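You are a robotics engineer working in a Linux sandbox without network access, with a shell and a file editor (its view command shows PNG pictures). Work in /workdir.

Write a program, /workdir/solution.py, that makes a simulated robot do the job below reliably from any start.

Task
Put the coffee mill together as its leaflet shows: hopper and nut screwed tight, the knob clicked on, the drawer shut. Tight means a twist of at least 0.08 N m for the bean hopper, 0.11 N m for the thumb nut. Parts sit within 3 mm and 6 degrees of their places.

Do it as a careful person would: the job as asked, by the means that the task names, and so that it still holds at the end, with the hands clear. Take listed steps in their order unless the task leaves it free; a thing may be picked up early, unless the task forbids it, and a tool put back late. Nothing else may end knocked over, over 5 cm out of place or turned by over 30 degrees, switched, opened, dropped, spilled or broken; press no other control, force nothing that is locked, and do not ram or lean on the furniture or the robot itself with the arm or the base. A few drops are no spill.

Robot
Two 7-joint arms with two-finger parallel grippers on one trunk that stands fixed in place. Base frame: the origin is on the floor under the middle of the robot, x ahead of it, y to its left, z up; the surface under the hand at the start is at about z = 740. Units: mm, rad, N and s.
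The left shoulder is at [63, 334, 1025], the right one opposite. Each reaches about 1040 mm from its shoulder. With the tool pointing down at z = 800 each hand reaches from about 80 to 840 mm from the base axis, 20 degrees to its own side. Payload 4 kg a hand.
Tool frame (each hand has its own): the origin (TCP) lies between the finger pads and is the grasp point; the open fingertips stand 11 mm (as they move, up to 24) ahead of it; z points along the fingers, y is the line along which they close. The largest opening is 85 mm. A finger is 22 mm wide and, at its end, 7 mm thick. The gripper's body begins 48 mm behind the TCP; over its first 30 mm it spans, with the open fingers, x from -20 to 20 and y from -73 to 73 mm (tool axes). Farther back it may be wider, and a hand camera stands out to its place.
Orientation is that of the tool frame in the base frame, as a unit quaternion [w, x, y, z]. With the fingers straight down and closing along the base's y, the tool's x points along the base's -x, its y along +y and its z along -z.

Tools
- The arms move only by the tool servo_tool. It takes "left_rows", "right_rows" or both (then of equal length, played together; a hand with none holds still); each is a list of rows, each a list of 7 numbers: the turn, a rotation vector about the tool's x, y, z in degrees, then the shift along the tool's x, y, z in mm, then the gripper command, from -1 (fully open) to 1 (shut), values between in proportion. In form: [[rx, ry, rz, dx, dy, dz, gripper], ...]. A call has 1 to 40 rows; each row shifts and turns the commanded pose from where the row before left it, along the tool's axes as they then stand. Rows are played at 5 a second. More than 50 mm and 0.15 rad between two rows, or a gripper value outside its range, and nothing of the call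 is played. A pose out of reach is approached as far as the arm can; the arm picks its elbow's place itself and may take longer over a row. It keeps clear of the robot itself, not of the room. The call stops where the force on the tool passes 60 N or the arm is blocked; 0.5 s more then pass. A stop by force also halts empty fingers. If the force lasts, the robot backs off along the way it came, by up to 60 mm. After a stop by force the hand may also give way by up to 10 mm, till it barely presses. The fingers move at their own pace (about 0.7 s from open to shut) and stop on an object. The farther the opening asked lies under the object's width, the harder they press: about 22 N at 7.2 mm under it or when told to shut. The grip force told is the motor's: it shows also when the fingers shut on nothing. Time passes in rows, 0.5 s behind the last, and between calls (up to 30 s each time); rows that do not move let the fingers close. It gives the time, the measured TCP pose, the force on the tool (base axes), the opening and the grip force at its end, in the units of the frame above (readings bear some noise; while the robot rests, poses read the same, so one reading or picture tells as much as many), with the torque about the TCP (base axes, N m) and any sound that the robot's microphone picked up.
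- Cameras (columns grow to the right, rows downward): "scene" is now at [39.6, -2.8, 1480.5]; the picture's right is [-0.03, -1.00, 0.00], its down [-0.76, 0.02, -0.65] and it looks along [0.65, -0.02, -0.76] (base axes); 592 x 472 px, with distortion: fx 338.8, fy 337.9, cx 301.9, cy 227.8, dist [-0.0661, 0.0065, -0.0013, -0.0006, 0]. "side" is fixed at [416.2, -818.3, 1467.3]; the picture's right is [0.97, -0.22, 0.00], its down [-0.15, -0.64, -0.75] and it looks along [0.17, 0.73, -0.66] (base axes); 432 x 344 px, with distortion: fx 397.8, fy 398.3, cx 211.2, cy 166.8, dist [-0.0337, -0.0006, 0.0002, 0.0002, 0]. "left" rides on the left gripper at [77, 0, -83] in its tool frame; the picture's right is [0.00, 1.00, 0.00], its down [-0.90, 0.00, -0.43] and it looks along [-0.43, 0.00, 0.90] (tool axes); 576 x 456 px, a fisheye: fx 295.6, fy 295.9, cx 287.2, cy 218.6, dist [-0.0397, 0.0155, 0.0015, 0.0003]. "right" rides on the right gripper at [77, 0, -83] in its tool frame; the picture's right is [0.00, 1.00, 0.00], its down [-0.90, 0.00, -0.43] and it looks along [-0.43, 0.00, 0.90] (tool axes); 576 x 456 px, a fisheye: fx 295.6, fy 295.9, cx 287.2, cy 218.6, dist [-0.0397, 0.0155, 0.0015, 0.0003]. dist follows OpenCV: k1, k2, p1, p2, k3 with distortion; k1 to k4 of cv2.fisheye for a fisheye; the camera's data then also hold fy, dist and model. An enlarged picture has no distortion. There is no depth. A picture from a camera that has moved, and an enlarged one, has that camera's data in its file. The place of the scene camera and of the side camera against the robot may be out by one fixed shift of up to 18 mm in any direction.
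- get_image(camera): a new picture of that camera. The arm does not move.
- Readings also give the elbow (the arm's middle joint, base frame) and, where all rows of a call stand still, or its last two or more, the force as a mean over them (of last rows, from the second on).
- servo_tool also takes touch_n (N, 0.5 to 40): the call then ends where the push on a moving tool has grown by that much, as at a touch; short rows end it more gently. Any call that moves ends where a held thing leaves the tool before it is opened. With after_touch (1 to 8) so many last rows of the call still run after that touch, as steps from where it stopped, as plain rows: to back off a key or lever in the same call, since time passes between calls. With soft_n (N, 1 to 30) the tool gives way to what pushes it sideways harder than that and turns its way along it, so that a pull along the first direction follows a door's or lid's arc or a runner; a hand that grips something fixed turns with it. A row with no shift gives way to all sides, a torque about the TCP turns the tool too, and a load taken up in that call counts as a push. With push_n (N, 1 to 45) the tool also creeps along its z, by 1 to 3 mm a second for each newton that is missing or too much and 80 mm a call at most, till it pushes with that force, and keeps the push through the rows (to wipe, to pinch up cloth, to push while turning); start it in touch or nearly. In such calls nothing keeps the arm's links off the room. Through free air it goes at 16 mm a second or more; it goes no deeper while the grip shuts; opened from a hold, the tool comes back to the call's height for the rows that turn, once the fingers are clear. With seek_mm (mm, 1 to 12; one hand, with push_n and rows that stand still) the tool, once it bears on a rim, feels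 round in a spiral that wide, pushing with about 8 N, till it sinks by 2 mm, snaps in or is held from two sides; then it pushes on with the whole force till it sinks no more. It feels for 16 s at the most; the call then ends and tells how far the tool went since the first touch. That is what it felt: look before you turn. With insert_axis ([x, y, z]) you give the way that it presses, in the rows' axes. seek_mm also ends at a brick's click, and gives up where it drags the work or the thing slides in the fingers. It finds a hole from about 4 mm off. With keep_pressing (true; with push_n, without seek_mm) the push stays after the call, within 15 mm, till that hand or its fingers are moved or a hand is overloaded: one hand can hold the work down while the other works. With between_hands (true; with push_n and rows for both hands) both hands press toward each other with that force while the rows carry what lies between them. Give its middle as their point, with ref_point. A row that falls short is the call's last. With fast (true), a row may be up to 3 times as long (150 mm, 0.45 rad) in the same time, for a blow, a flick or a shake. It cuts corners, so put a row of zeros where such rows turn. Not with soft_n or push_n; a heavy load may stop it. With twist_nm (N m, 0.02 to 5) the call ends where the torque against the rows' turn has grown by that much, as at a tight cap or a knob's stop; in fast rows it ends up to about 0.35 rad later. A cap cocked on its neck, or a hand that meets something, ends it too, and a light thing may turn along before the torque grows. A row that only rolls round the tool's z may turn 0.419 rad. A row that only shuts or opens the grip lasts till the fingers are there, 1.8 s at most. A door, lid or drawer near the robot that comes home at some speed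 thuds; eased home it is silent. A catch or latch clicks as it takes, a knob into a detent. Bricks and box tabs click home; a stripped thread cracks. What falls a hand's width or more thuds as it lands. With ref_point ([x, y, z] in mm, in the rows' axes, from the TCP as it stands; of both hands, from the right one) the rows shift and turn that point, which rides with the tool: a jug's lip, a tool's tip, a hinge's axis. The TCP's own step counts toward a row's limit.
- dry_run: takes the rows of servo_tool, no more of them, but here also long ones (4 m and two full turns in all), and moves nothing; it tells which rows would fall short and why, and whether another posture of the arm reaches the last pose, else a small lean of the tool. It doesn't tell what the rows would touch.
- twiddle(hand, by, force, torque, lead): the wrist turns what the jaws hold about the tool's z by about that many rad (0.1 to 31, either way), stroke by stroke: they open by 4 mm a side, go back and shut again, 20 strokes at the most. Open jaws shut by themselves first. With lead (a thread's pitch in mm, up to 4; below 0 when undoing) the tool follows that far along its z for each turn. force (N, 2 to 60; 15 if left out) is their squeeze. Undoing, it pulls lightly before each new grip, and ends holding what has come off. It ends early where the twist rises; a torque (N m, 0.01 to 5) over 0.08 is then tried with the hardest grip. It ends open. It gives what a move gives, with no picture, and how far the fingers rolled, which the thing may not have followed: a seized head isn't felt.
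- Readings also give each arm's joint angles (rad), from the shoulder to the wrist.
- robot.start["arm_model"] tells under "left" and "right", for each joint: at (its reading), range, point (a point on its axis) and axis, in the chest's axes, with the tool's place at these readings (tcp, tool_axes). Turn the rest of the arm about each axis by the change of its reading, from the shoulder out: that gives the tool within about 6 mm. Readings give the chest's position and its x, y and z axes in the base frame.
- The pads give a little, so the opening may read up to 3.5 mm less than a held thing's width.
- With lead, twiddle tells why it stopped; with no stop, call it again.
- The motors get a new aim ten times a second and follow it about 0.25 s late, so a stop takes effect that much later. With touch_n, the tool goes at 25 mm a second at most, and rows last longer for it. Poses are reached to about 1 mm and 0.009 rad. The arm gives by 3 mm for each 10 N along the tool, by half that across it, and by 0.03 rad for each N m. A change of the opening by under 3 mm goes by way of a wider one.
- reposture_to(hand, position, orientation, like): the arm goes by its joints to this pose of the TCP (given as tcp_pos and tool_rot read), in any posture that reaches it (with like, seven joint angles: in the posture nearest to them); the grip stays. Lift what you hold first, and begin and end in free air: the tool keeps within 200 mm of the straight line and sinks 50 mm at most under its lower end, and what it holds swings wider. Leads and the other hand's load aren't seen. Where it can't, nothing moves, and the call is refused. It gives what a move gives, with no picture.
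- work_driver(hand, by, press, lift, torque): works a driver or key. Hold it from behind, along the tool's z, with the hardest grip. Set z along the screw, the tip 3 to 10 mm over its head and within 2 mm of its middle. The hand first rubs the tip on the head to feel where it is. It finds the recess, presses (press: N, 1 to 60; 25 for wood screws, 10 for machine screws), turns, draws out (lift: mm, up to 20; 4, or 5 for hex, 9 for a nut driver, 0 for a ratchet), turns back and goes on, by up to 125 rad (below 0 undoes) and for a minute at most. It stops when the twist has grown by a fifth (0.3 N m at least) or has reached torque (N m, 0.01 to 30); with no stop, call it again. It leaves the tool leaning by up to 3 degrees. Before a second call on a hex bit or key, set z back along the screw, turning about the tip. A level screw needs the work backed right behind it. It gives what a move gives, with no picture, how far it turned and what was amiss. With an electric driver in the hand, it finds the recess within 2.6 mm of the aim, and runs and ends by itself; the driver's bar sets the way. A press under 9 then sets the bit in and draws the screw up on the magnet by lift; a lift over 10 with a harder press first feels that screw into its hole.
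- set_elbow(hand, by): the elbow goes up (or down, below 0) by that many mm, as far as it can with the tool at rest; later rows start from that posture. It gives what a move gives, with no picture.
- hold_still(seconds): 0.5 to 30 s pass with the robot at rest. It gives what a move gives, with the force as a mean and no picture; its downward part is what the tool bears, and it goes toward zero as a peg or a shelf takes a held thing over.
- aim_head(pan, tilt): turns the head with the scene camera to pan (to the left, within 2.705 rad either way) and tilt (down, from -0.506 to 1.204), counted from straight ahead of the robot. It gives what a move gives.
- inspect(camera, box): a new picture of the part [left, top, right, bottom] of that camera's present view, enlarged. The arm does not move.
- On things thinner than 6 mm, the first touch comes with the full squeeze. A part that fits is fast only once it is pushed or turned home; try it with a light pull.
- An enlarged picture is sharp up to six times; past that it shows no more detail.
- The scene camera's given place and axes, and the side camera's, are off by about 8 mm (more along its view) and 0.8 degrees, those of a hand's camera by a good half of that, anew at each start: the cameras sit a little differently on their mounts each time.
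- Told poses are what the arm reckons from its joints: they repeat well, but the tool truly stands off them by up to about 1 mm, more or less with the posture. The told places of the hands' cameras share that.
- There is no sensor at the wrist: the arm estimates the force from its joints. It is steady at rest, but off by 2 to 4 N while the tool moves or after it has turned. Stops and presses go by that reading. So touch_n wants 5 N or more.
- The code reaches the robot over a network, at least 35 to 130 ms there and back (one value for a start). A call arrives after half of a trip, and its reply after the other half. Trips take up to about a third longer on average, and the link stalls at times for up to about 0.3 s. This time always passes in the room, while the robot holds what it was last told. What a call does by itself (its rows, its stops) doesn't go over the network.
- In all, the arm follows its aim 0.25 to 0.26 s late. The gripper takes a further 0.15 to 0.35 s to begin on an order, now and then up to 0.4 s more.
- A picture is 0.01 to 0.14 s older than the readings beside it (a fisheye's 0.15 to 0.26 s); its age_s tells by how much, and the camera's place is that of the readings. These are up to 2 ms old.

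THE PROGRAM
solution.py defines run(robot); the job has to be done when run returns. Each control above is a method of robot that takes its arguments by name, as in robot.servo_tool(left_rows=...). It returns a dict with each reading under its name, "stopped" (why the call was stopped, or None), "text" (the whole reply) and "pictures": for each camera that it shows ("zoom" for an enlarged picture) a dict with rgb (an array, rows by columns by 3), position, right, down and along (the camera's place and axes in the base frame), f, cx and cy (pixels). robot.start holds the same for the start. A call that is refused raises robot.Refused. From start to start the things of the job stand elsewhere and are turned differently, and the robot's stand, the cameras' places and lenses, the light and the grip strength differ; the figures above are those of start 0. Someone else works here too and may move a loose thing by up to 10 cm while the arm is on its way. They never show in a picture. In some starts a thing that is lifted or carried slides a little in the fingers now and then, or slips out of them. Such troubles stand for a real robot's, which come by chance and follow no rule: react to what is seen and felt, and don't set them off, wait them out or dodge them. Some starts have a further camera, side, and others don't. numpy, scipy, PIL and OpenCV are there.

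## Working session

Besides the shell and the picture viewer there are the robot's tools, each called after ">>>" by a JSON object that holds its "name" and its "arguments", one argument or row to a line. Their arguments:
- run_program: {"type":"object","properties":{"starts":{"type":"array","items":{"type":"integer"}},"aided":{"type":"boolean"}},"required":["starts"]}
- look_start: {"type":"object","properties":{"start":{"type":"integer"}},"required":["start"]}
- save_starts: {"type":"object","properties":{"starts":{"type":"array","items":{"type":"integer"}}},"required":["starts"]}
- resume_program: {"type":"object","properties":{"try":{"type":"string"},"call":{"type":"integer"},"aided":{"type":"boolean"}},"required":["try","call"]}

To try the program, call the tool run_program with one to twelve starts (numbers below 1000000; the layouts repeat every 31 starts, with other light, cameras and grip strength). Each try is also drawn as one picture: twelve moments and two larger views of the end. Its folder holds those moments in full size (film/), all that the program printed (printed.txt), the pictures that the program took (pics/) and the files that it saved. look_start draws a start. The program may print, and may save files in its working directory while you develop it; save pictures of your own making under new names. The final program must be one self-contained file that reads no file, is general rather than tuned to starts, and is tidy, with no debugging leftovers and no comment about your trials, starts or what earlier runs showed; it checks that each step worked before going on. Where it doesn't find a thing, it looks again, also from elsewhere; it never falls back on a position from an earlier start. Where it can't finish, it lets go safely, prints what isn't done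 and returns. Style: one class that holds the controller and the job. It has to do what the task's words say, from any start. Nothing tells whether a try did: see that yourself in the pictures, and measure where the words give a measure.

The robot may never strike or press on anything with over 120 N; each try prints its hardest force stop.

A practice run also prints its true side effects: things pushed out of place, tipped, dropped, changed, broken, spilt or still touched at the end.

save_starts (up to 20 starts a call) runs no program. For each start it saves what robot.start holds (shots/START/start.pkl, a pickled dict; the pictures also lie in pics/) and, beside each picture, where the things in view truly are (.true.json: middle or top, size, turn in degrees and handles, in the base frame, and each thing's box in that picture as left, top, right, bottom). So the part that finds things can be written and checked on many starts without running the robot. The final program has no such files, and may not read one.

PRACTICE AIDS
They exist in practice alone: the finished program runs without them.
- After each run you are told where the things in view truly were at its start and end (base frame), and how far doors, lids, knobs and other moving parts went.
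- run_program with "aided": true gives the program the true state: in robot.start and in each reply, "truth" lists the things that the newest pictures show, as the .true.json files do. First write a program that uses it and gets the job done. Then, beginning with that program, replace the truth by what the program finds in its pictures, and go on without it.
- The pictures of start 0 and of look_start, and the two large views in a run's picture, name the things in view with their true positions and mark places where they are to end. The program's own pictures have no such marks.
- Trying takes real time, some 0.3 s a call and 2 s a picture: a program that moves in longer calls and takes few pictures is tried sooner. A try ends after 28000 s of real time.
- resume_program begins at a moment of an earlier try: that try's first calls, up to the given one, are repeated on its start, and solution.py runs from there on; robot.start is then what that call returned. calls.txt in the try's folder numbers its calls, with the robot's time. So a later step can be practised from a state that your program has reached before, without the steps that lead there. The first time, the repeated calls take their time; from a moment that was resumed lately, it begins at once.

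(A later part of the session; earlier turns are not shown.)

```bash
cd /workdir && ls && wc -l src/*.py && cat src/a_geom.py src/b_models.py
```

```text
dev
pics
runs
shots
solution.py
src
start0
tr.py
  357 src/a_geom.py
  235 src/b_models.py
  119 src/c_arm.py
  254 src/e_ctl.py
  167 src/f_find.py
  237 src/g_hold.py
  299 src/h_job.py
 1668 total
import contextlib
import functools
import itertools

import cv2
import numpy as np
from scipy.spatial.transform import Rotation

# ---------------------------------------------------------------- poses (4 x 4; mm and degrees)

X, Y, Z = np.eye(3)
TABLE = 740.0


def unit(v):
    return v / np.maximum(np.linalg.norm(v, axis=-1, keepdims=True), 1e-9)


def pose(position=(0, 0, 0), rotation=np.eye(3)):
    T = np.eye(4)
    T[:3, :3], T[:3, 3] = rotation, position
    return T


def shift(x=0.0, y=0.0, z=0.0):
    return pose((x, y, z))


def turn(axis, degrees):
    return pose(rotation=Rotation.from_rotvec(np.radians(degrees) * unit(np.asarray(axis, float))).as_matrix())


def inv(T):
    return pose(-T[:3, :3].T @ T[:3, 3], T[:3, :3].T)


def apply(T, points):
    return np.asarray(points, float) @ T[:3, :3].T + T[:3, 3]


def rotvec(T):
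    return np.degrees(Rotation.from_matrix(T[:3, :3]).as_rotvec())


def angle_between(a, b):
    return np.degrees(np.arctan2(np.linalg.norm(np.cross(a, b)), np.dot(a, b)))


def swing(a, b):
    """The shortest turn that takes direction a to direction b."""
    axis = np.cross(a, b)
    return turn(axis if np.linalg.norm(axis) > 1e-9 else np.cross(a, a[[1, 2, 0]] + X), angle_between(a, b))


def nudged(T, step):
    """T shifted by step[:3] and turned about its own origin by the rotation vector step[3:]."""
    return pose(T[:3, 3] + step[:3], Rotation.from_rotvec(np.radians(step[3:])).as_matrix() @ T[:3, :3])


def heading(v):
    return np.degrees(np.arctan2(v[1], v[0]))


def wrap(degrees, period=360.0):
    return (degrees + period / 2) % period - period / 2


def tilt(T):
    return angle_between(T[:3, 2], Z)


def levelled(T):
    return pose(T[:3, 3], (swing(T[:3, 2], Z) @ T)[:3, :3])


DOWN = turn(Y, 180)


def tool_pose(position, yaw, lean=0.0, toward=0.0):
    """Fingers down, camera on the robot's side at yaw 0; the fingers lean by `lean` toward a heading."""
    return pose(position) @ turn(turn(Z, toward)[:3, 1], -lean) @ turn(Z, yaw) @ DOWN


# ---------------------------------------------------------------- solids and their visible edges

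CELL = 0.2


def solid(polygon, heights, place, cut):
    polygon = np.asarray(polygon, float)
    filled = np.where((polygon[:, :1] == 0) & (heights is None), polygon - [1, 0], polygon)
    corner = filled.min(0) - 1
    mask = np.zeros(np.ceil((filled.max(0) + 1 - corner) / CELL).astype(int)[::-1], np.uint8)
    cv2.fillPoly(mask, [np.round((filled - corner) / CELL * 16).astype(np.int32)], 1, shift=4)
    mask = (cv2.dilate if cut else cv2.erode)(mask, np.ones((3, 3), np.uint8))
    return dict(polygon=polygon, heights=heights, place=place, back=inv(place), cut=cut, mask=mask > 0, corner=corner,
                creases={})


def lathe(profile, place=np.eye(4), cut=False):
    """A solid of revolution about z from its closed (radius, height) profile."""
    return solid(profile, None, place, cut)


def rod(radius, low, high, place=np.eye(4), cut=False):
    return lathe([(0, low), (radius, low), (radius, high), (0, high)], place, cut)


def prism(polygon, low, high, place=np.eye(4), cut=False):
    return solid(polygon, (low, high), place, cut)


def box(xs, ys, zs, place=np.eye(4), cut=False):
    return prism([(xs[0], ys[0]), (xs[1], ys[0]), (xs[1], ys[1]), (xs[0], ys[1])], *zs, place, cut)


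def inside(model, points):
    """Which of the points (in the model's frame) lie within it; cuts take away from the solids before them."""
    result = np.zeros(points.shape[:-1], bool)
    for s in model:
        q = apply(s['back'], points)
        u, v = (np.hypot(q[..., 0], q[..., 1]), q[..., 2]) if s['heights'] is None else (q[..., 0], q[..., 1])
        rows, cols = s['mask'].shape
        hit = s['mask'][np.clip((v - s['corner'][1]) / CELL + 0.5, 0, rows - 1).astype(int),
                        np.clip((u - s['corner'][0]) / CELL + 0.5, 0, cols - 1).astype(int)]
        if s['heights'] is not None:
            margin = -CELL if s['cut'] else CELL
            hit &= (q[..., 2] > s['heights'][0] + margin) & (q[..., 2] < s['heights'][1] - margin)
        result = result & ~hit if s['cut'] else result | hit
    return result


def line(a, b, spacing):
    """Points on a line, each followed by the line's direction."""
    way = np.subtract(b, a)
    count = int(np.sqrt(way @ way) / spacing + 0.37)
    return np.hstack([a + np.outer((np.arange(count) + 0.5) / max(count, 1), way), np.tile(unit(way), (count, 1))])


def creases(s, spacing):
    if spacing not in s['creases']:
        found = []
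        for a, b in zip(s['polygon'], np.roll(s['polygon'], -1, 0)):
            if s['heights'] is not None:
                found += [line((*a, z), (*b, z), spacing) for z in s['heights']]
                found.append(line((*a, s['heights'][0]), (*a, s['heights'][1]), spacing))
            elif a[0] > 0:
                t = np.linspace(0, 2 * np.pi, int(2 * np.pi * a[0] / spacing) + 4, endpoint=False)
                found.append(np.c_[a[0] * np.cos(t), a[0] * np.sin(t), 0 * t + a[1], -np.sin(t), np.cos(t), 0 * t])
        s['creases'][spacing] = np.vstack(found)
    return s['creases'][spacing]


def contours(s, eye, spacing):
    found = []
    for a, b in zip(s['polygon'], np.roll(s['polygon'], -1, 0)) if s['heights'] is None else ():
        if abs(b[1] - a[1]) > spacing / 2 and max(a[0], b[0]) > 0:
            c = (a[0] + (b[0] - a[0]) * (eye[2] - a[1]) / (b[1] - a[1])) / (np.hypot(eye[0], eye[1]) + 1e-9)
            for t in np.arctan2(eye[1], eye[0]) + np.array([-1, 1]) * np.arccos(c) if abs(c) < 1 else ():
                found.append(line(*[(r * np.cos(t), r * np.sin(t), z) for r, z in (a, b)], spacing))
    return found


def edges(model, eye, spacing):
    """Points on the model's creases and on its contours as seen from the eye, with their tangents."""
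    found = [np.vstack([creases(s, spacing), *contours(s, apply(s['back'], eye), spacing)]) for s in model]
    return (np.vstack([apply(s['place'], f[:, :3]) for s, f in zip(model, found)]),
            np.vstack([f[:, 3:] @ s['place'][:3, :3].T for s, f in zip(model, found)]))


SIGHT_STEPS = np.r_[0.5, 1, 1.6, 2.3, 3:20:1.5, 20:60:2.5, 60:170:5]


def unhidden(model, points, eye):
    sight = points[:, None] + unit(eye - points)[:, None] * SIGHT_STEPS[:, None]
    return ~inside(model, sight).any(1)


# ---------------------------------------------------------------- pictures

def pixels(view, points):
    q = apply(inv(view['eye']), points)
    depth = np.maximum(q[..., 2:], 1.0)
    return q[..., :2] / depth * view['f'] + view['centre']


def shifted_pixels(view, points, shifts):
    q = apply(inv(view['eye']), points).T.astype(np.float32)[:, None] + (shifts @ view['eye'][:3, :3]).T.astype(np.float32)[..., None]
    scale = np.float32(view['f']) / np.maximum(q[2], 1)
    return np.dstack([q[0] * scale + np.float32(view['centre'][0]), q[1] * scale + np.float32(view['centre'][1])])


def rays(view, uv):
    q = (np.asarray(uv, float) - view['centre']) / view['f']
    return np.concatenate([q, np.ones_like(q[..., :1])], -1) @ view['eye'][:3, :3].T


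def on_level(view, uv, z):
    d, eye = rays(view, uv), view['eye'][:3, 3]
    return eye + d * (z - eye[2]) / np.minimum(d[..., 2:], -1e-6)


def sample(image, uv):
    uv = np.asarray(uv, np.float32)
    count = uv.size // 2
    rows = np.resize(uv, (count // 1024 + 1, min(count + 1, 1024), 2))
    values = cv2.remap(image, rows, None, cv2.INTER_LINEAR, borderMode=cv2.BORDER_REPLICATE)
    return values.reshape(-1, *image.shape[2:])[:count].reshape(uv.shape[:-1] + image.shape[2:])


def smoothed(view, blur):
    """The picture's logarithm, in which an edge is as strong in shade as in light."""
    if blur not in view['cache']:
        view['cache'][blur] = np.log(cv2.GaussianBlur(view['rgb'].astype(np.float32), (0, 0), blur) + 14)
    return view['cache'][blur]


def outline(model, T, view, spacing, screens=()):
    """The edge points of a model at T that the view shows: their places, pixels and pixel normals."""
    eye = view['eye'][:3, 3]
    own_eye = apply(inv(T), eye)
    p, t = edges(model, own_eye, spacing)
    seen = unhidden(model, p, own_eye)
    p, t = apply(T, p[seen]), t[seen] @ T[:3, :3].T
    uv = pixels(view, p)
    seen = (uv > 4).all(1) & (uv < np.array(view['rgb'].shape[1::-1]) - 5).all(1)
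    for other, place in [*screens, *view['screens']]:
        seen[seen] = unhidden(other, apply(inv(place), p[seen]), apply(inv(place), eye))
    p, t, uv = p[seen], t[seen], uv[seen]
    along = unit(pixels(view, p + 0.1 * t) - uv)
    return p, uv, np.c_[-along[:, 1], along[:, 0]]


def edge_offsets(view, p, uv, normal, reach):
    """For each edge point, how far (mm) along its normal the picture's edge lies, and how plain that edge is."""
    scale = view['f'] / apply(inv(view['eye']), p)[:, 2]
    step = max(reach * np.median(scale) / 5, 0.7)
    image = smoothed(view, 1 if step < 1.5 else 2 if step < 3 else 3)
    k = np.arange(-13, 14)
    line = uv[:, None] + normal[:, None] * (k * step)[:, None]
    aside = np.c_[normal[:, 1], -normal[:, 0]][:, None] * max(2.0, step)
    profile = (sample(image, line) + sample(image, line + aside) + sample(image, line - aside)) / 3
    slope = np.linalg.norm(profile[:, 2:] - profile[:, :-2], axis=2) * max(1.0, 1.5 / step)
    before, here, after = slope[:, :-2], slope[:, 1:-1], slope[:, 2:]
    plain = here ** 2 / (here ** 2 + 0.08 ** 2)
    merit = plain * here ** 0.25 * np.exp(-0.5 * (k[2:-2] / 5) ** 2) * (here >= before) * (here >= after)
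    best = np.arange(len(p)), merit.argmax(1)
    fine = 0.5 * (after[best] - before[best]) / np.maximum(2 * here[best] - before[best] - after[best], 1e-6)
    return (k[2:-2][best[1]] + np.clip(fine, -0.5, 0.5)) * step / scale, plain[best] * (merit[best] > 0), scale


def fit(pairs, T, slack, reaches=(3, 2, 1.3, 0.8, 0.5, 0.35), spacing=1.5, screens=()):
    """Moves a thing from T till its edges lie on those of the pictures; pairs holds a model and a view of it each.

    slack: how far T may be off (three shifts, three turns). Gives the pose and the share of edges found.
    """
    start, stiffness, share = T, 1 / np.square(np.maximum(slack, 1e-3)), 0.0
    for reach in reaches:
        rates, offsets, weights = [], [], []
        for model, view in pairs:
            p, uv, normal = outline(model, T, view, spacing, screens)
            if len(p) < 5:
                continue
            offset, plain, scale = edge_offsets(view, p, uv, normal, reach)
            push = np.stack([((pixels(view, p + 0.01 * a) - uv) * normal).sum(1) / scale / 0.01 for a in (X, Y, Z)], 1)
            rates.append(np.c_[push, np.radians(np.cross(p - T[:3, 3], push))])
            offsets.append(offset)
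            weights.append(plain)
        if not rates:
            return start, 0.0
        J, offset, plain = np.vstack(rates), np.concatenate(offsets), np.concatenate(weights)
        gone = np.r_[T[:3, 3] - start[:3, 3], rotvec(T @ inv(start))]
        step, miss = np.zeros(6), offset
        for _ in range(6):
            w = plain / (1 + (miss / (0.6 * reach)) ** 2) ** 2 * min(1.0, 60 / len(J)) / reach ** 2
            step = np.linalg.solve(J.T * w @ J + np.diag(stiffness), J.T * w @ offset - stiffness * gone)
            miss = offset - J @ step
        T = nudged(T, step)
        share = float(np.mean(plain * np.exp(-0.5 * (miss / (0.7 * reach)) ** 2)))
    return T, share


def edge_field(view, scale, tolerance):
    """Edge strength and doubled direction at each pixel, spread over `tolerance` mm (scale: pixels a mm)."""
    key = round(np.log(scale * tolerance) * 3)
    if ('field', key) not in view['cache']:
        spread = np.exp(key / 3)
        blur = 1 if spread < 3 else 2 if spread < 8 else 3
        gy, gx = np.gradient(smoothed(view, blur), axis=(0, 1))
        xx, yy, xy = (gx * gx).sum(2), (gy * gy).sum(2), (gx * gy).sum(2)
        field = np.dstack([xx - yy, 2 * xy]) / (xx + yy + (0.035 / np.sqrt(blur)) ** 2)[..., None]
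        view['cache']['field', key] = cv2.GaussianBlur(field, (0, 0), spread) * max(1.0, spread / blur / 1.5)
    return view['cache']['field', key]


def warmth(view):
    return smoothed(view, 2)[..., 0] - smoothed(view, 2)[..., 2]


def tint(view, colour):
    """How well each pixel agrees with a colour, from 0 to 1, judged against the table's."""
    if colour not in view['cache']:
        warm, light = warmth(view) - view['neutral'], smoothed(view, 2).mean(2)
        yellow, blue = np.clip((warm - 0.2) / 0.25, 0, 1), np.clip((-warm - 0.08) / 0.12, 0, 1)
        if colour == 'black':
            agreement = np.clip((np.median(light) - light - 0.3 - 0.5 * blue) / 0.5, 0, 1) * (1 - yellow)
        elif colour == 'steel':
            size = int(view['f'] / (view['eye'][2, 3] - TABLE) * 6) * 2 + 1
            contrast = cv2.morphologyEx(light, cv2.MORPH_GRADIENT, np.ones((size, size), np.uint8))
            agreement = np.clip((contrast - 0.1) / 0.2, 0, 1) * (1 - yellow)
        else:
            agreement = yellow if colour == 'warm' else blue
        view['cache'][colour] = agreement.astype(np.float32)
    return view['cache'][colour]


def free(view):
    """1 where the picture is open to the search, 0 at its border and where something known covers it."""
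    if 'free' not in view['cache']:
        view['cache']['free'] = np.pad(np.ones(np.array(view['rgb'].shape[:2]) - 4, np.float32), 2)
    return view['cache']['free']


def cover(view, points):
    outer = cv2.convexHull(np.clip(pixels(view, points), -3000, 3000).astype(np.int32))
    cv2.fillConvexPoly(free(view), outer, 0)
    cv2.polylines(free(view), [outer], True, 0, 5)


def edge_merits(model, T, views, shifts, tolerance, spacing, screens=()):
    """How well the model's edges match the pictures' when it is moved from T by each of the shifts."""
    total, count, most = np.zeros(len(shifts)), np.zeros(len(shifts)), 25
    for view in views:
        p, uv, normal = outline(model, T, view, spacing, screens)
        if len(p):
            field = edge_field(view, view['f'] / apply(inv(view['eye']), p.mean(0))[2], tolerance)
            doubled = np.c_[normal[:, 0] ** 2 - normal[:, 1] ** 2, 2 * normal[:, 0] * normal[:, 1]]
            uv = shifted_pixels(view, p, shifts)
            shown = sample(free(view), uv)
            total += np.einsum('spk,pk,sp->s', sample(field, uv), doubled, shown)
            count, most = count + shown.sum(1), max(most, len(p))
    return total / np.maximum(count, most)


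def colour_merits(points, colour, views, shifts):
    """What share of these points, moved by each of the shifts, the pictures show in that colour."""
    total, count = np.zeros(len(shifts)), np.zeros(len(shifts))
    for view in views:
        uv = shifted_pixels(view, points, shifts)
        shown = sample(free(view), uv)
        total, count = total + (sample(tint(view, colour), uv) * shown).sum(1), count + shown.sum(1)
    return total / np.maximum(count, len(points))


def grid(step, *reaches):
    axes = [np.arange(-int(r / step), int(r / step) + 1) * float(step) for r in reaches]
    return np.stack(np.meshgrid(*axes, indexing='ij'), -1).reshape(-1, len(reaches))


# ---------------------------------------------------------------- the mill's parts (each stands on its z = 0)


def square(half, low, high, cut=False):
    return box((-half, half), (-half, half), (low, high), cut=cut)


def slab(xs, ys, zs, radius=0.0):
    """A hull: a box whose plan is grown by a radius."""
    return np.array([xs[0], ys[0], zs[0]], float), np.array([xs[1], ys[1], zs[1]], float), radius


def post(radius, low, high, x=0.0, y=0.0):
    return slab((x, x), (y, y), (low, high), radius)


TEETH = [(r * np.cos(np.radians(a + d)), r * np.sin(np.radians(a + d)))
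         for a in range(0, 360, 30) for r, d in ((16.0, 0), (19.1, 13), (19.1, 17))]

MODEL = dict(
    case=[square(65.8, 4.5, 11.5), box((-54.7, 54.7), (-52.2, 55), (14, 75)), box((-43.2, 43.2), (-52.2, 45), (14, 63.7), cut=True),
          box((-60.7, 60.7), (-57.9, 60.7), (75, 85)), lathe([(0, 85), (26.85, 85), (26.85, 96.6), (25.5, 98), (0, 98)]),
          lathe([(0, 75), (13.5, 75), (13.5, 85), (20.8, 85), (20.8, 97.1), (21.7, 98), (0, 98)], cut=True)],
    drawer=[box((-41.7, 41.7), (-32.3, 61.5), (0, 44.3)), box((-36.8, 36.8), (-32.3, 56.6), (5, 44.3), cut=True),
            box((-47, 47), (-40.3, -32.3), (0, 51.8)),
            lathe([(0, 40.3), (4, 40.3), (4, 48.7), (9.6, 50.7), (9.6, 59), (6, 62), (0, 62)], shift(z=28.3) @ turn(X, 90))],
    ring=[lathe([(14.3, 0), (18.9, 0), (19.9, 1), (19.9, 23), (18.9, 24), (14.3, 24), (13.3, 23), (13.3, 1)])],
    spindle=[lathe([(0, 0), (13, 0), (13, 8.4), (6.9, 31.7), (5, 31.7), (5, 83.6), (0, 83.6)]), square(3.5, 83.6, 109.5),
             lathe([(0, 109.5), (3, 109.5), (3, 119), (2, 120), (0, 120)])],
    hopper=[lathe([(27.3, 0), (31.7, 0), (31.7, 23.8), (45.7, 60.2), (41.8, 60.2), (28.7, 21.3), (21.8, 21.3), (21.8, 12),
                   (27.3, 12)]),
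            lathe([(8.2, 50.5), (15, 50.5), (15, 67.2), (9.4, 67.2), (8.2, 66)]),
            box((14, 42), (-4.5, 4.5), (53.2, 60.2)), box((-42, -14), (-4.5, 4.5), (53.2, 60.2))],
    bush=[lathe([(6.1, 0), (7.05, 0), (7.95, 0.9), (7.95, 12.9), (12.95, 12.9), (12.95, 23.1), (5.2, 23.1), (5.2, 0.9)])],
    setter=[prism(TEETH, 0, 10.1), square(3.93, 0, 9.1, cut=True), square(4.95, 9.1, 10.1, cut=True)],
    crank=[rod(11.9, 0, 15.1), square(3.9, 0, 15.1, cut=True), box((10, 70), (-6.7, 6.7), (0, 7)),
           rod(11.8, 0, 7.5, shift(79.6)), lathe([(0, 7.5), (4.1, 7.5), (4.1, 24.7), (3.3, 25.5), (0, 25.5)], shift(79.6))],
    nut=[lathe([(0, 12), (3, 12), (3, 0), (12.85, 0), (12.85, 16.2), (9.75, 19.2), (0, 19.2)])],
    knob=[lathe([(0, 19), (4.2, 19), (4.2, 0), (12, 0), (12, 20), (16, 25.8), (16, 33.9), (9, 40), (0, 40)])],
    board=[box((-125, 125), (-140, 140), (0, 8))])

COLOUR = dict(case='warm', drawer='warm', ring='steel', spindle='steel', hopper='warm', bush='warm', setter='steel',
              crank='black', nut='warm', knob='warm', board='blue')
ALIKE = ('knob', 'bush', 'nut')
ROUND = ('ring', *ALIKE)

HULL = dict(
    case=[slab((-66, 66), (-66, 66), (0, 14)), slab((-61, 61), (-58, 61), (0, 86)), post(27, 0, 98)],
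    drawer=[slab((-42, 42), (-33, 62), (0, 45)), slab((-47, 47), (-41, -32), (0, 52)), slab((-10, 10), (-62, -40), (18, 38))],
    ring=[post(20, 0, 24)],
    spindle=[post(13, 0, 32), post(5, 0, 120)],
    hopper=[post(32, 0, 24), post(39, 24, 42), post(46, 42, 60), post(15, 0, 67)],
    bush=[post(8, 0, 13), post(13, 13, 23)],
    setter=[post(19, 0, 10)],
    crank=[post(12, 0, 15), slab((0, 80), (-7, 7), (0, 7)), post(12, 0, 8, x=80), post(4, 0, 26, x=80)],
    nut=[post(13, 0, 19)],
    knob=[post(12, 0, 24), post(16, 24, 40)])

SKIN = {name: edges(model, 1e4 * Z, 16.0 if name in ('case', 'drawer', 'board') else 6.0)[0] for name, model in MODEL.items()}
MIDDLE = {name: np.array([40.0 * (name == 'crank'), 0, skin[:, 2].max() / 2]) for name, skin in SKIN.items()}
RADIUS = {name: np.linalg.norm(skin - MIDDLE[name], axis=1).max() for name, skin in SKIN.items()}


def core(name):
    """Some points within a part."""
    points = np.random.default_rng(0).uniform(SKIN[name].min(0), SKIN[name].max(0), (2000, 3))
    return points[inside(MODEL[name], points)][:40]


CORE = {name: core(name) for name in MODEL}
ANY_WAY, SQUARE_ON, ACROSS = range(0, 360, 15), range(0, 360, 90), (0, 180)

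# Where a part can be held: the point between the pads, its width there, the ways to close, the fingertips' depth.
HOLDS = dict(
    case=[((0, 0, 93), 53.8, ANY_WAY, 6.5)],
    drawer=[((0, -36.3, 44), 8.0, ACROSS, 7.5), ((39.2, 5, 36), 4.9, (90, 270), 8.0), ((-39.2, 5, 36), 4.9, (90, 270), 8.0),
            ((0, 59, 36), 4.9, ACROSS, 8.0)],
    ring=[((0, 0, 18), 39.8, ANY_WAY, 4.0), ((0, 0, 12), 39.8, ANY_WAY, 8.0)],
    spindle=[((0, 0, 98), 7.0, SQUARE_ON, 11.0), ((0, 0, 62), 10.0, ANY_WAY, 8.0)],
    hopper=[((0, 0, 62), 30.0, ANY_WAY, 8.0), ((0, 0, 11), 63.4, ANY_WAY, 8.0)],
    bush=[((0, 0, 18), 25.9, ANY_WAY, 3.5), ((0, 0, 17), 25.9, ANY_WAY, 8.0)],
    setter=[((0, 0, 5), 37.4, range(0, 360, 30), 8.0)],
    crank=[((0, 0, 9), 23.8, ANY_WAY, 6.5), ((38, 0, 4), 13.4, ACROSS, 4.5), ((79.6, 0, 19), 8.2, ANY_WAY, 7.0)],
    nut=[((0, 0, 10), 25.7, ANY_WAY, 7.5)],
    knob=[((0, 0, 30), 32.0, ANY_WAY, 8.0)])

# Where each part belongs, in the leaflet's order and in the frame of the case, whose opening faces -y.
SEAT = dict(case=shift(), drawer=shift(0, -20, 14), ring=shift(z=85), spindle=shift(z=79), hopper=shift(z=85.5),
            bush=shift(z=139.8), setter=shift(z=162.9), crank=shift(z=173), nut=shift(z=188.1), knob=shift(79.6, 0, 180.5))
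PIN = np.array([79.6, 0, 20])

# What each part goes onto, and the point of that which it has to meet.
MATE = dict(ring=('case', 98 * Z), spindle=('ring', 24 * Z), hopper=('case', 98 * Z), knob=('crank', PIN),
            **dict.fromkeys(('bush', 'setter', 'crank', 'nut'), ('spindle', 110 * Z)))

# How far over its seat a part rests until it is screwed or clicked home.
PROUD = dict(hopper=6.0, nut=6.2, knob=4.0)

# The threads: pitch, the height of the fingertips on the part, and the twist (N m) at which it is well tight.
THREAD = dict(hopper=(4.0, 61.6, 0.12), nut=(1.0, 3.5, 0.16))


def placed(model, T):
    return [dict(s, place=T @ s['place'], back=s['back'] @ inv(T)) for s in model]


# ---------------------------------------------------------------- finding parts in pictures

YAWS = dict(case=range(0, 360, 6), drawer=range(0, 360, 8), crank=range(0, 360, 10), setter=(0, 10, 20), board=range(-120, -59, 3))
SPINS = dict(hopper=range(0, 180, 5), spindle=range(0, 90, 6), setter=range(0, 90, 3))
SURE = dict(case=0.33, drawer=0.38, ring=0.5, spindle=0.4, hopper=0.45, bush=0.6, setter=0.45, crank=0.4, nut=0.55, knob=0.55)


def tips(least, most, step):
    """Turns that tip the z axis all round, by angles in this range."""
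    return [turn(turn(Z, a)[:3, 0], angle) for angle in np.arange(least, most + 1, step)
            for a in np.linspace(0, 360, max(1, round(360 * np.sin(np.radians(angle)) / step)), endpoint=False)]


def attitudes(name, fallen):
    """The ways in which a part may rest: on its foot or nearly, or else fallen over."""
    if name == 'crank':
        leans = [turn(X, a) @ turn(Y, b) for a in (-135, -90, -45, 45, 90, 135, 180) for b in (0, -10 * (a == 180))] if fallen else tips(0, 13, 13)
    elif name in ('case', 'drawer'):
        leans = [turn(axis, a) for axis in (X, Y) for a in (-12, 12)] if fallen else [np.eye(4)]
    elif name == 'spindle':
        leans = tips(82, 98, 5.3) if fallen else [np.eye(4)]
    elif fallen:
        leans = tips(37.5, 90 if name in ('ring', 'setter') else 180, 13)
    else:
        leans = tips(0, 14, 7) if name == 'hopper' else tips(0, 12 if name == 'setter' else 24, 12)
    return [turn(Z, yaw) @ lean for yaw in YAWS.get(name, (0,)) for lean in leans]


def resting(name, attitude, spot):
    """The pose of a part in this attitude with its middle over a spot and its lowest point on the table."""
    T = attitude @ pose(-MIDDLE[name])
    return shift(spot[0], spot[1], TABLE - apply(T, SKIN[name])[:, 2].min()) @ T


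def search(name, views, turns, spot, reach, tolerance):
    """For each attitude, the best pose of a part near a spot, with its merit; the best come first."""
    levels = (0,) if name in ('case', 'board') else (0, 8, 16) if name == 'setter' else (0, 8) if tolerance > 2 else (0, 4, 8)
    shifts = np.array([(x, y, z) for x, y in grid(1.25 * tolerance, reach, reach) for z in levels])
    found = []
    for attitude in turns:
        T = resting(name, attitude, spot)
        colour = colour_merits(apply(T, CORE[name][:16]), COLOUR[name], views, shifts)
        likely = np.flatnonzero(colour > max(0.4, colour.max() - 0.35))
        if len(likely):
            spacing = np.clip(RADIUS[name] / 7, 3, 14)
            merits = colour[likely] * (0.15 + edge_merits(MODEL[name], T, views, shifts[likely], tolerance, spacing))
            found.append((merits.max(), pose(shifts[likely[merits.argmax()]]) @ T))
    return sorted(found, key=lambda option: -option[0])


def showing(views, point, size):
    return [view for view in views if sample(free(view), pixels(view, point + grid(size, size, size, 0))).any()]


def proof(name, T, views):
    """How plainly the wide pictures that hold all of a part show it at T, each allowed a small error of its own."""
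    seen = [sample(free(view), pixels(view, apply(T, CORE[name]))).mean() for view in views]
    chosen = [view for view, share in zip(views, seen) if share > max(0.5, max(seen) - 0.1)][:4]
    shares = [settle(name, T, [view], (), (1.5, 1, 0.7), (1.5, 1.5, 0.3, 2, 2, 1))[1] for view in chosen]
    return sum(shares) / (len(shares) + 0.1) * colour_merits(apply(T, CORE[name]), COLOUR[name], views, np.zeros((1, 3)))[0]


def scan(name, views, spot, reach, fallen):
    """The likely poses of a part within reach of a spot, with their merits, from wide pictures; the best come first."""
    turns = [turn(Z, yaw) for yaw in YAWS.get(name, (0,)) if name != 'case' or yaw < 90]
    turns += attitudes(name, True)[::2] if fallen else []
    tolerance, tile = np.clip(RADIUS[name] / 22 * (name != 'spindle'), 1.6, 6), 60 if fallen else max(90, RADIUS[name])
    rough = []
    for point in [*spot[:2], TABLE + 5 + min(MIDDLE[name][2], 25)] + grid(tile, *np.add(reach, tile / 2), 0):
        near = showing(views, point, tile / 2)
        if (colour_merits(grid(3, 3, 3, 0) + point, COLOUR[name], near, grid(6, tile / 2, tile / 2, 0)) > 0.5).any():
            rough += search(name, near, turns, point, tile / 2 + tolerance, tolerance)[:3]
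    tried, found = [], []
    for _, T in sorted(rough, key=lambda option: -option[0]):
        middle = apply(T, MIDDLE[name])
        if len(tried) < 10 and sum(np.linalg.norm(middle - other) < 20 for other in tried) < (3 if name in YAWS or fallen else 1):
            tried.append(middle)
            near = showing(views, middle, RADIUS[name] / 2)
            T, _ = settle(name, T, near, (), [*tolerance * np.array([1.5, 1.2, 1, 0.7]), 1.3])
            found.append((proof(name, T, near), T))
    return sorted(found, key=lambda option: -option[0])


def settle(name, T, views, screens, reaches=(3, 2, 1.3, 0.8, 0.5, 0.35), slack=(5, 5, 5, 10, 10, 8)):
    """The pose near T at which a part fits the pictures best, and the share of its edges that they show."""
    centred = placed(MODEL[name], pose(-MIDDLE[name]))
    T, share = fit([(centred, view) for view in views], T @ pose(MIDDLE[name]), slack, reaches,
                   np.clip(RADIUS[name] / 14, 1.3, 5), screens)
    return T @ pose(-MIDDLE[name]), share


def spun(name, T, views, screens):
    """A part's pose with the turn about its own axis that fits the pictures best."""
    marks = MODEL[name][dict(hopper=2, spindle=1, setter=0)[name]:]
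    options = [T @ turn(Z, angle) for angle in SPINS[name]]
    return max(options, key=lambda P: edge_merits(marks, P, views, np.zeros((1, 3)), RADIUS[name] / 60 if name == 'hopper' else 0.3, 1.2, screens)[0])


def recognise(name, views, spot, screens, fallen):
    """The pose of a part near a spot, from close pictures, and how surely they show it (1 and over: no doubt)."""
    best = np.eye(4), 0.0
    tolerance = np.clip(RADIUS[name] / 22, 1.3, 4)
    for _, T in search(name, views, attitudes(name, fallen), spot, 12, tolerance)[:4]:
        T, _ = settle(name, T, views, screens, tolerance * np.array([1.5, 1.2, 0.9]))
        T, share = settle(name, spun(name, T, views, screens) if name in SPINS else T, views, screens, (1.3, 0.8, 0.5, 0.35))
        best = max(best, (T, share / SURE[name]), key=lambda option: option[1])
    if name in ROUND and 30 < tilt(best[0]) < 170:
        return best[0] @ turn(Z, heading(best[0][2, :3])), best[1]
    return facing(best[0], views, screens) if name == 'case' and best[1] else best


def facing(T, views, screens):
    """The case's pose with its opening on the side that fits best, and how surely the pictures show it."""
    options = [settle('case', T @ turn(Z, a), views, screens, (3, 2, 1.3, 0.8, 0.5, 0.35), (3, 3, 2, 0.3, 0.3, 2)) for a in SQUARE_ON]
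    T, share = max(options, key=lambda option: option[1])
    return T, share / SURE['case']


BENCH = (590, 0), (320, 640)
LEAST_MERIT, LEAST_SURENESS, LEAST_GRIP_SHARE = 0.15, 0.75, 0.22
SEARCH_ORDER = [['drawer'], ['hopper'], ['case'], ['spindle'], ['setter'], ['ring'], ['crank'], ALIKE]
BOARD = slab((-125, 125), (-140, 140), (0, 8))
LEFT_BOARD = [BOARD, post(18, 0, 22, 70, -79)]
RIGHT_BOARD = [BOARD, slab((-63.5, -54.5), (45, 95), (0, 22)), slab((10.5, 19.5), (45, 95), (0, 22)),
               post(4.5, 0, 22, -70, -81), post(10, 0, 16, 20, -10)]
LEAFLET = [slab((-185, 236), (140, 335), (0, 265))]
LEAFLET_FACE = np.array([(x, y, z) for x in (-185, 236) for y, z in ((140, 0), (335, 0), (260, 265))])
```

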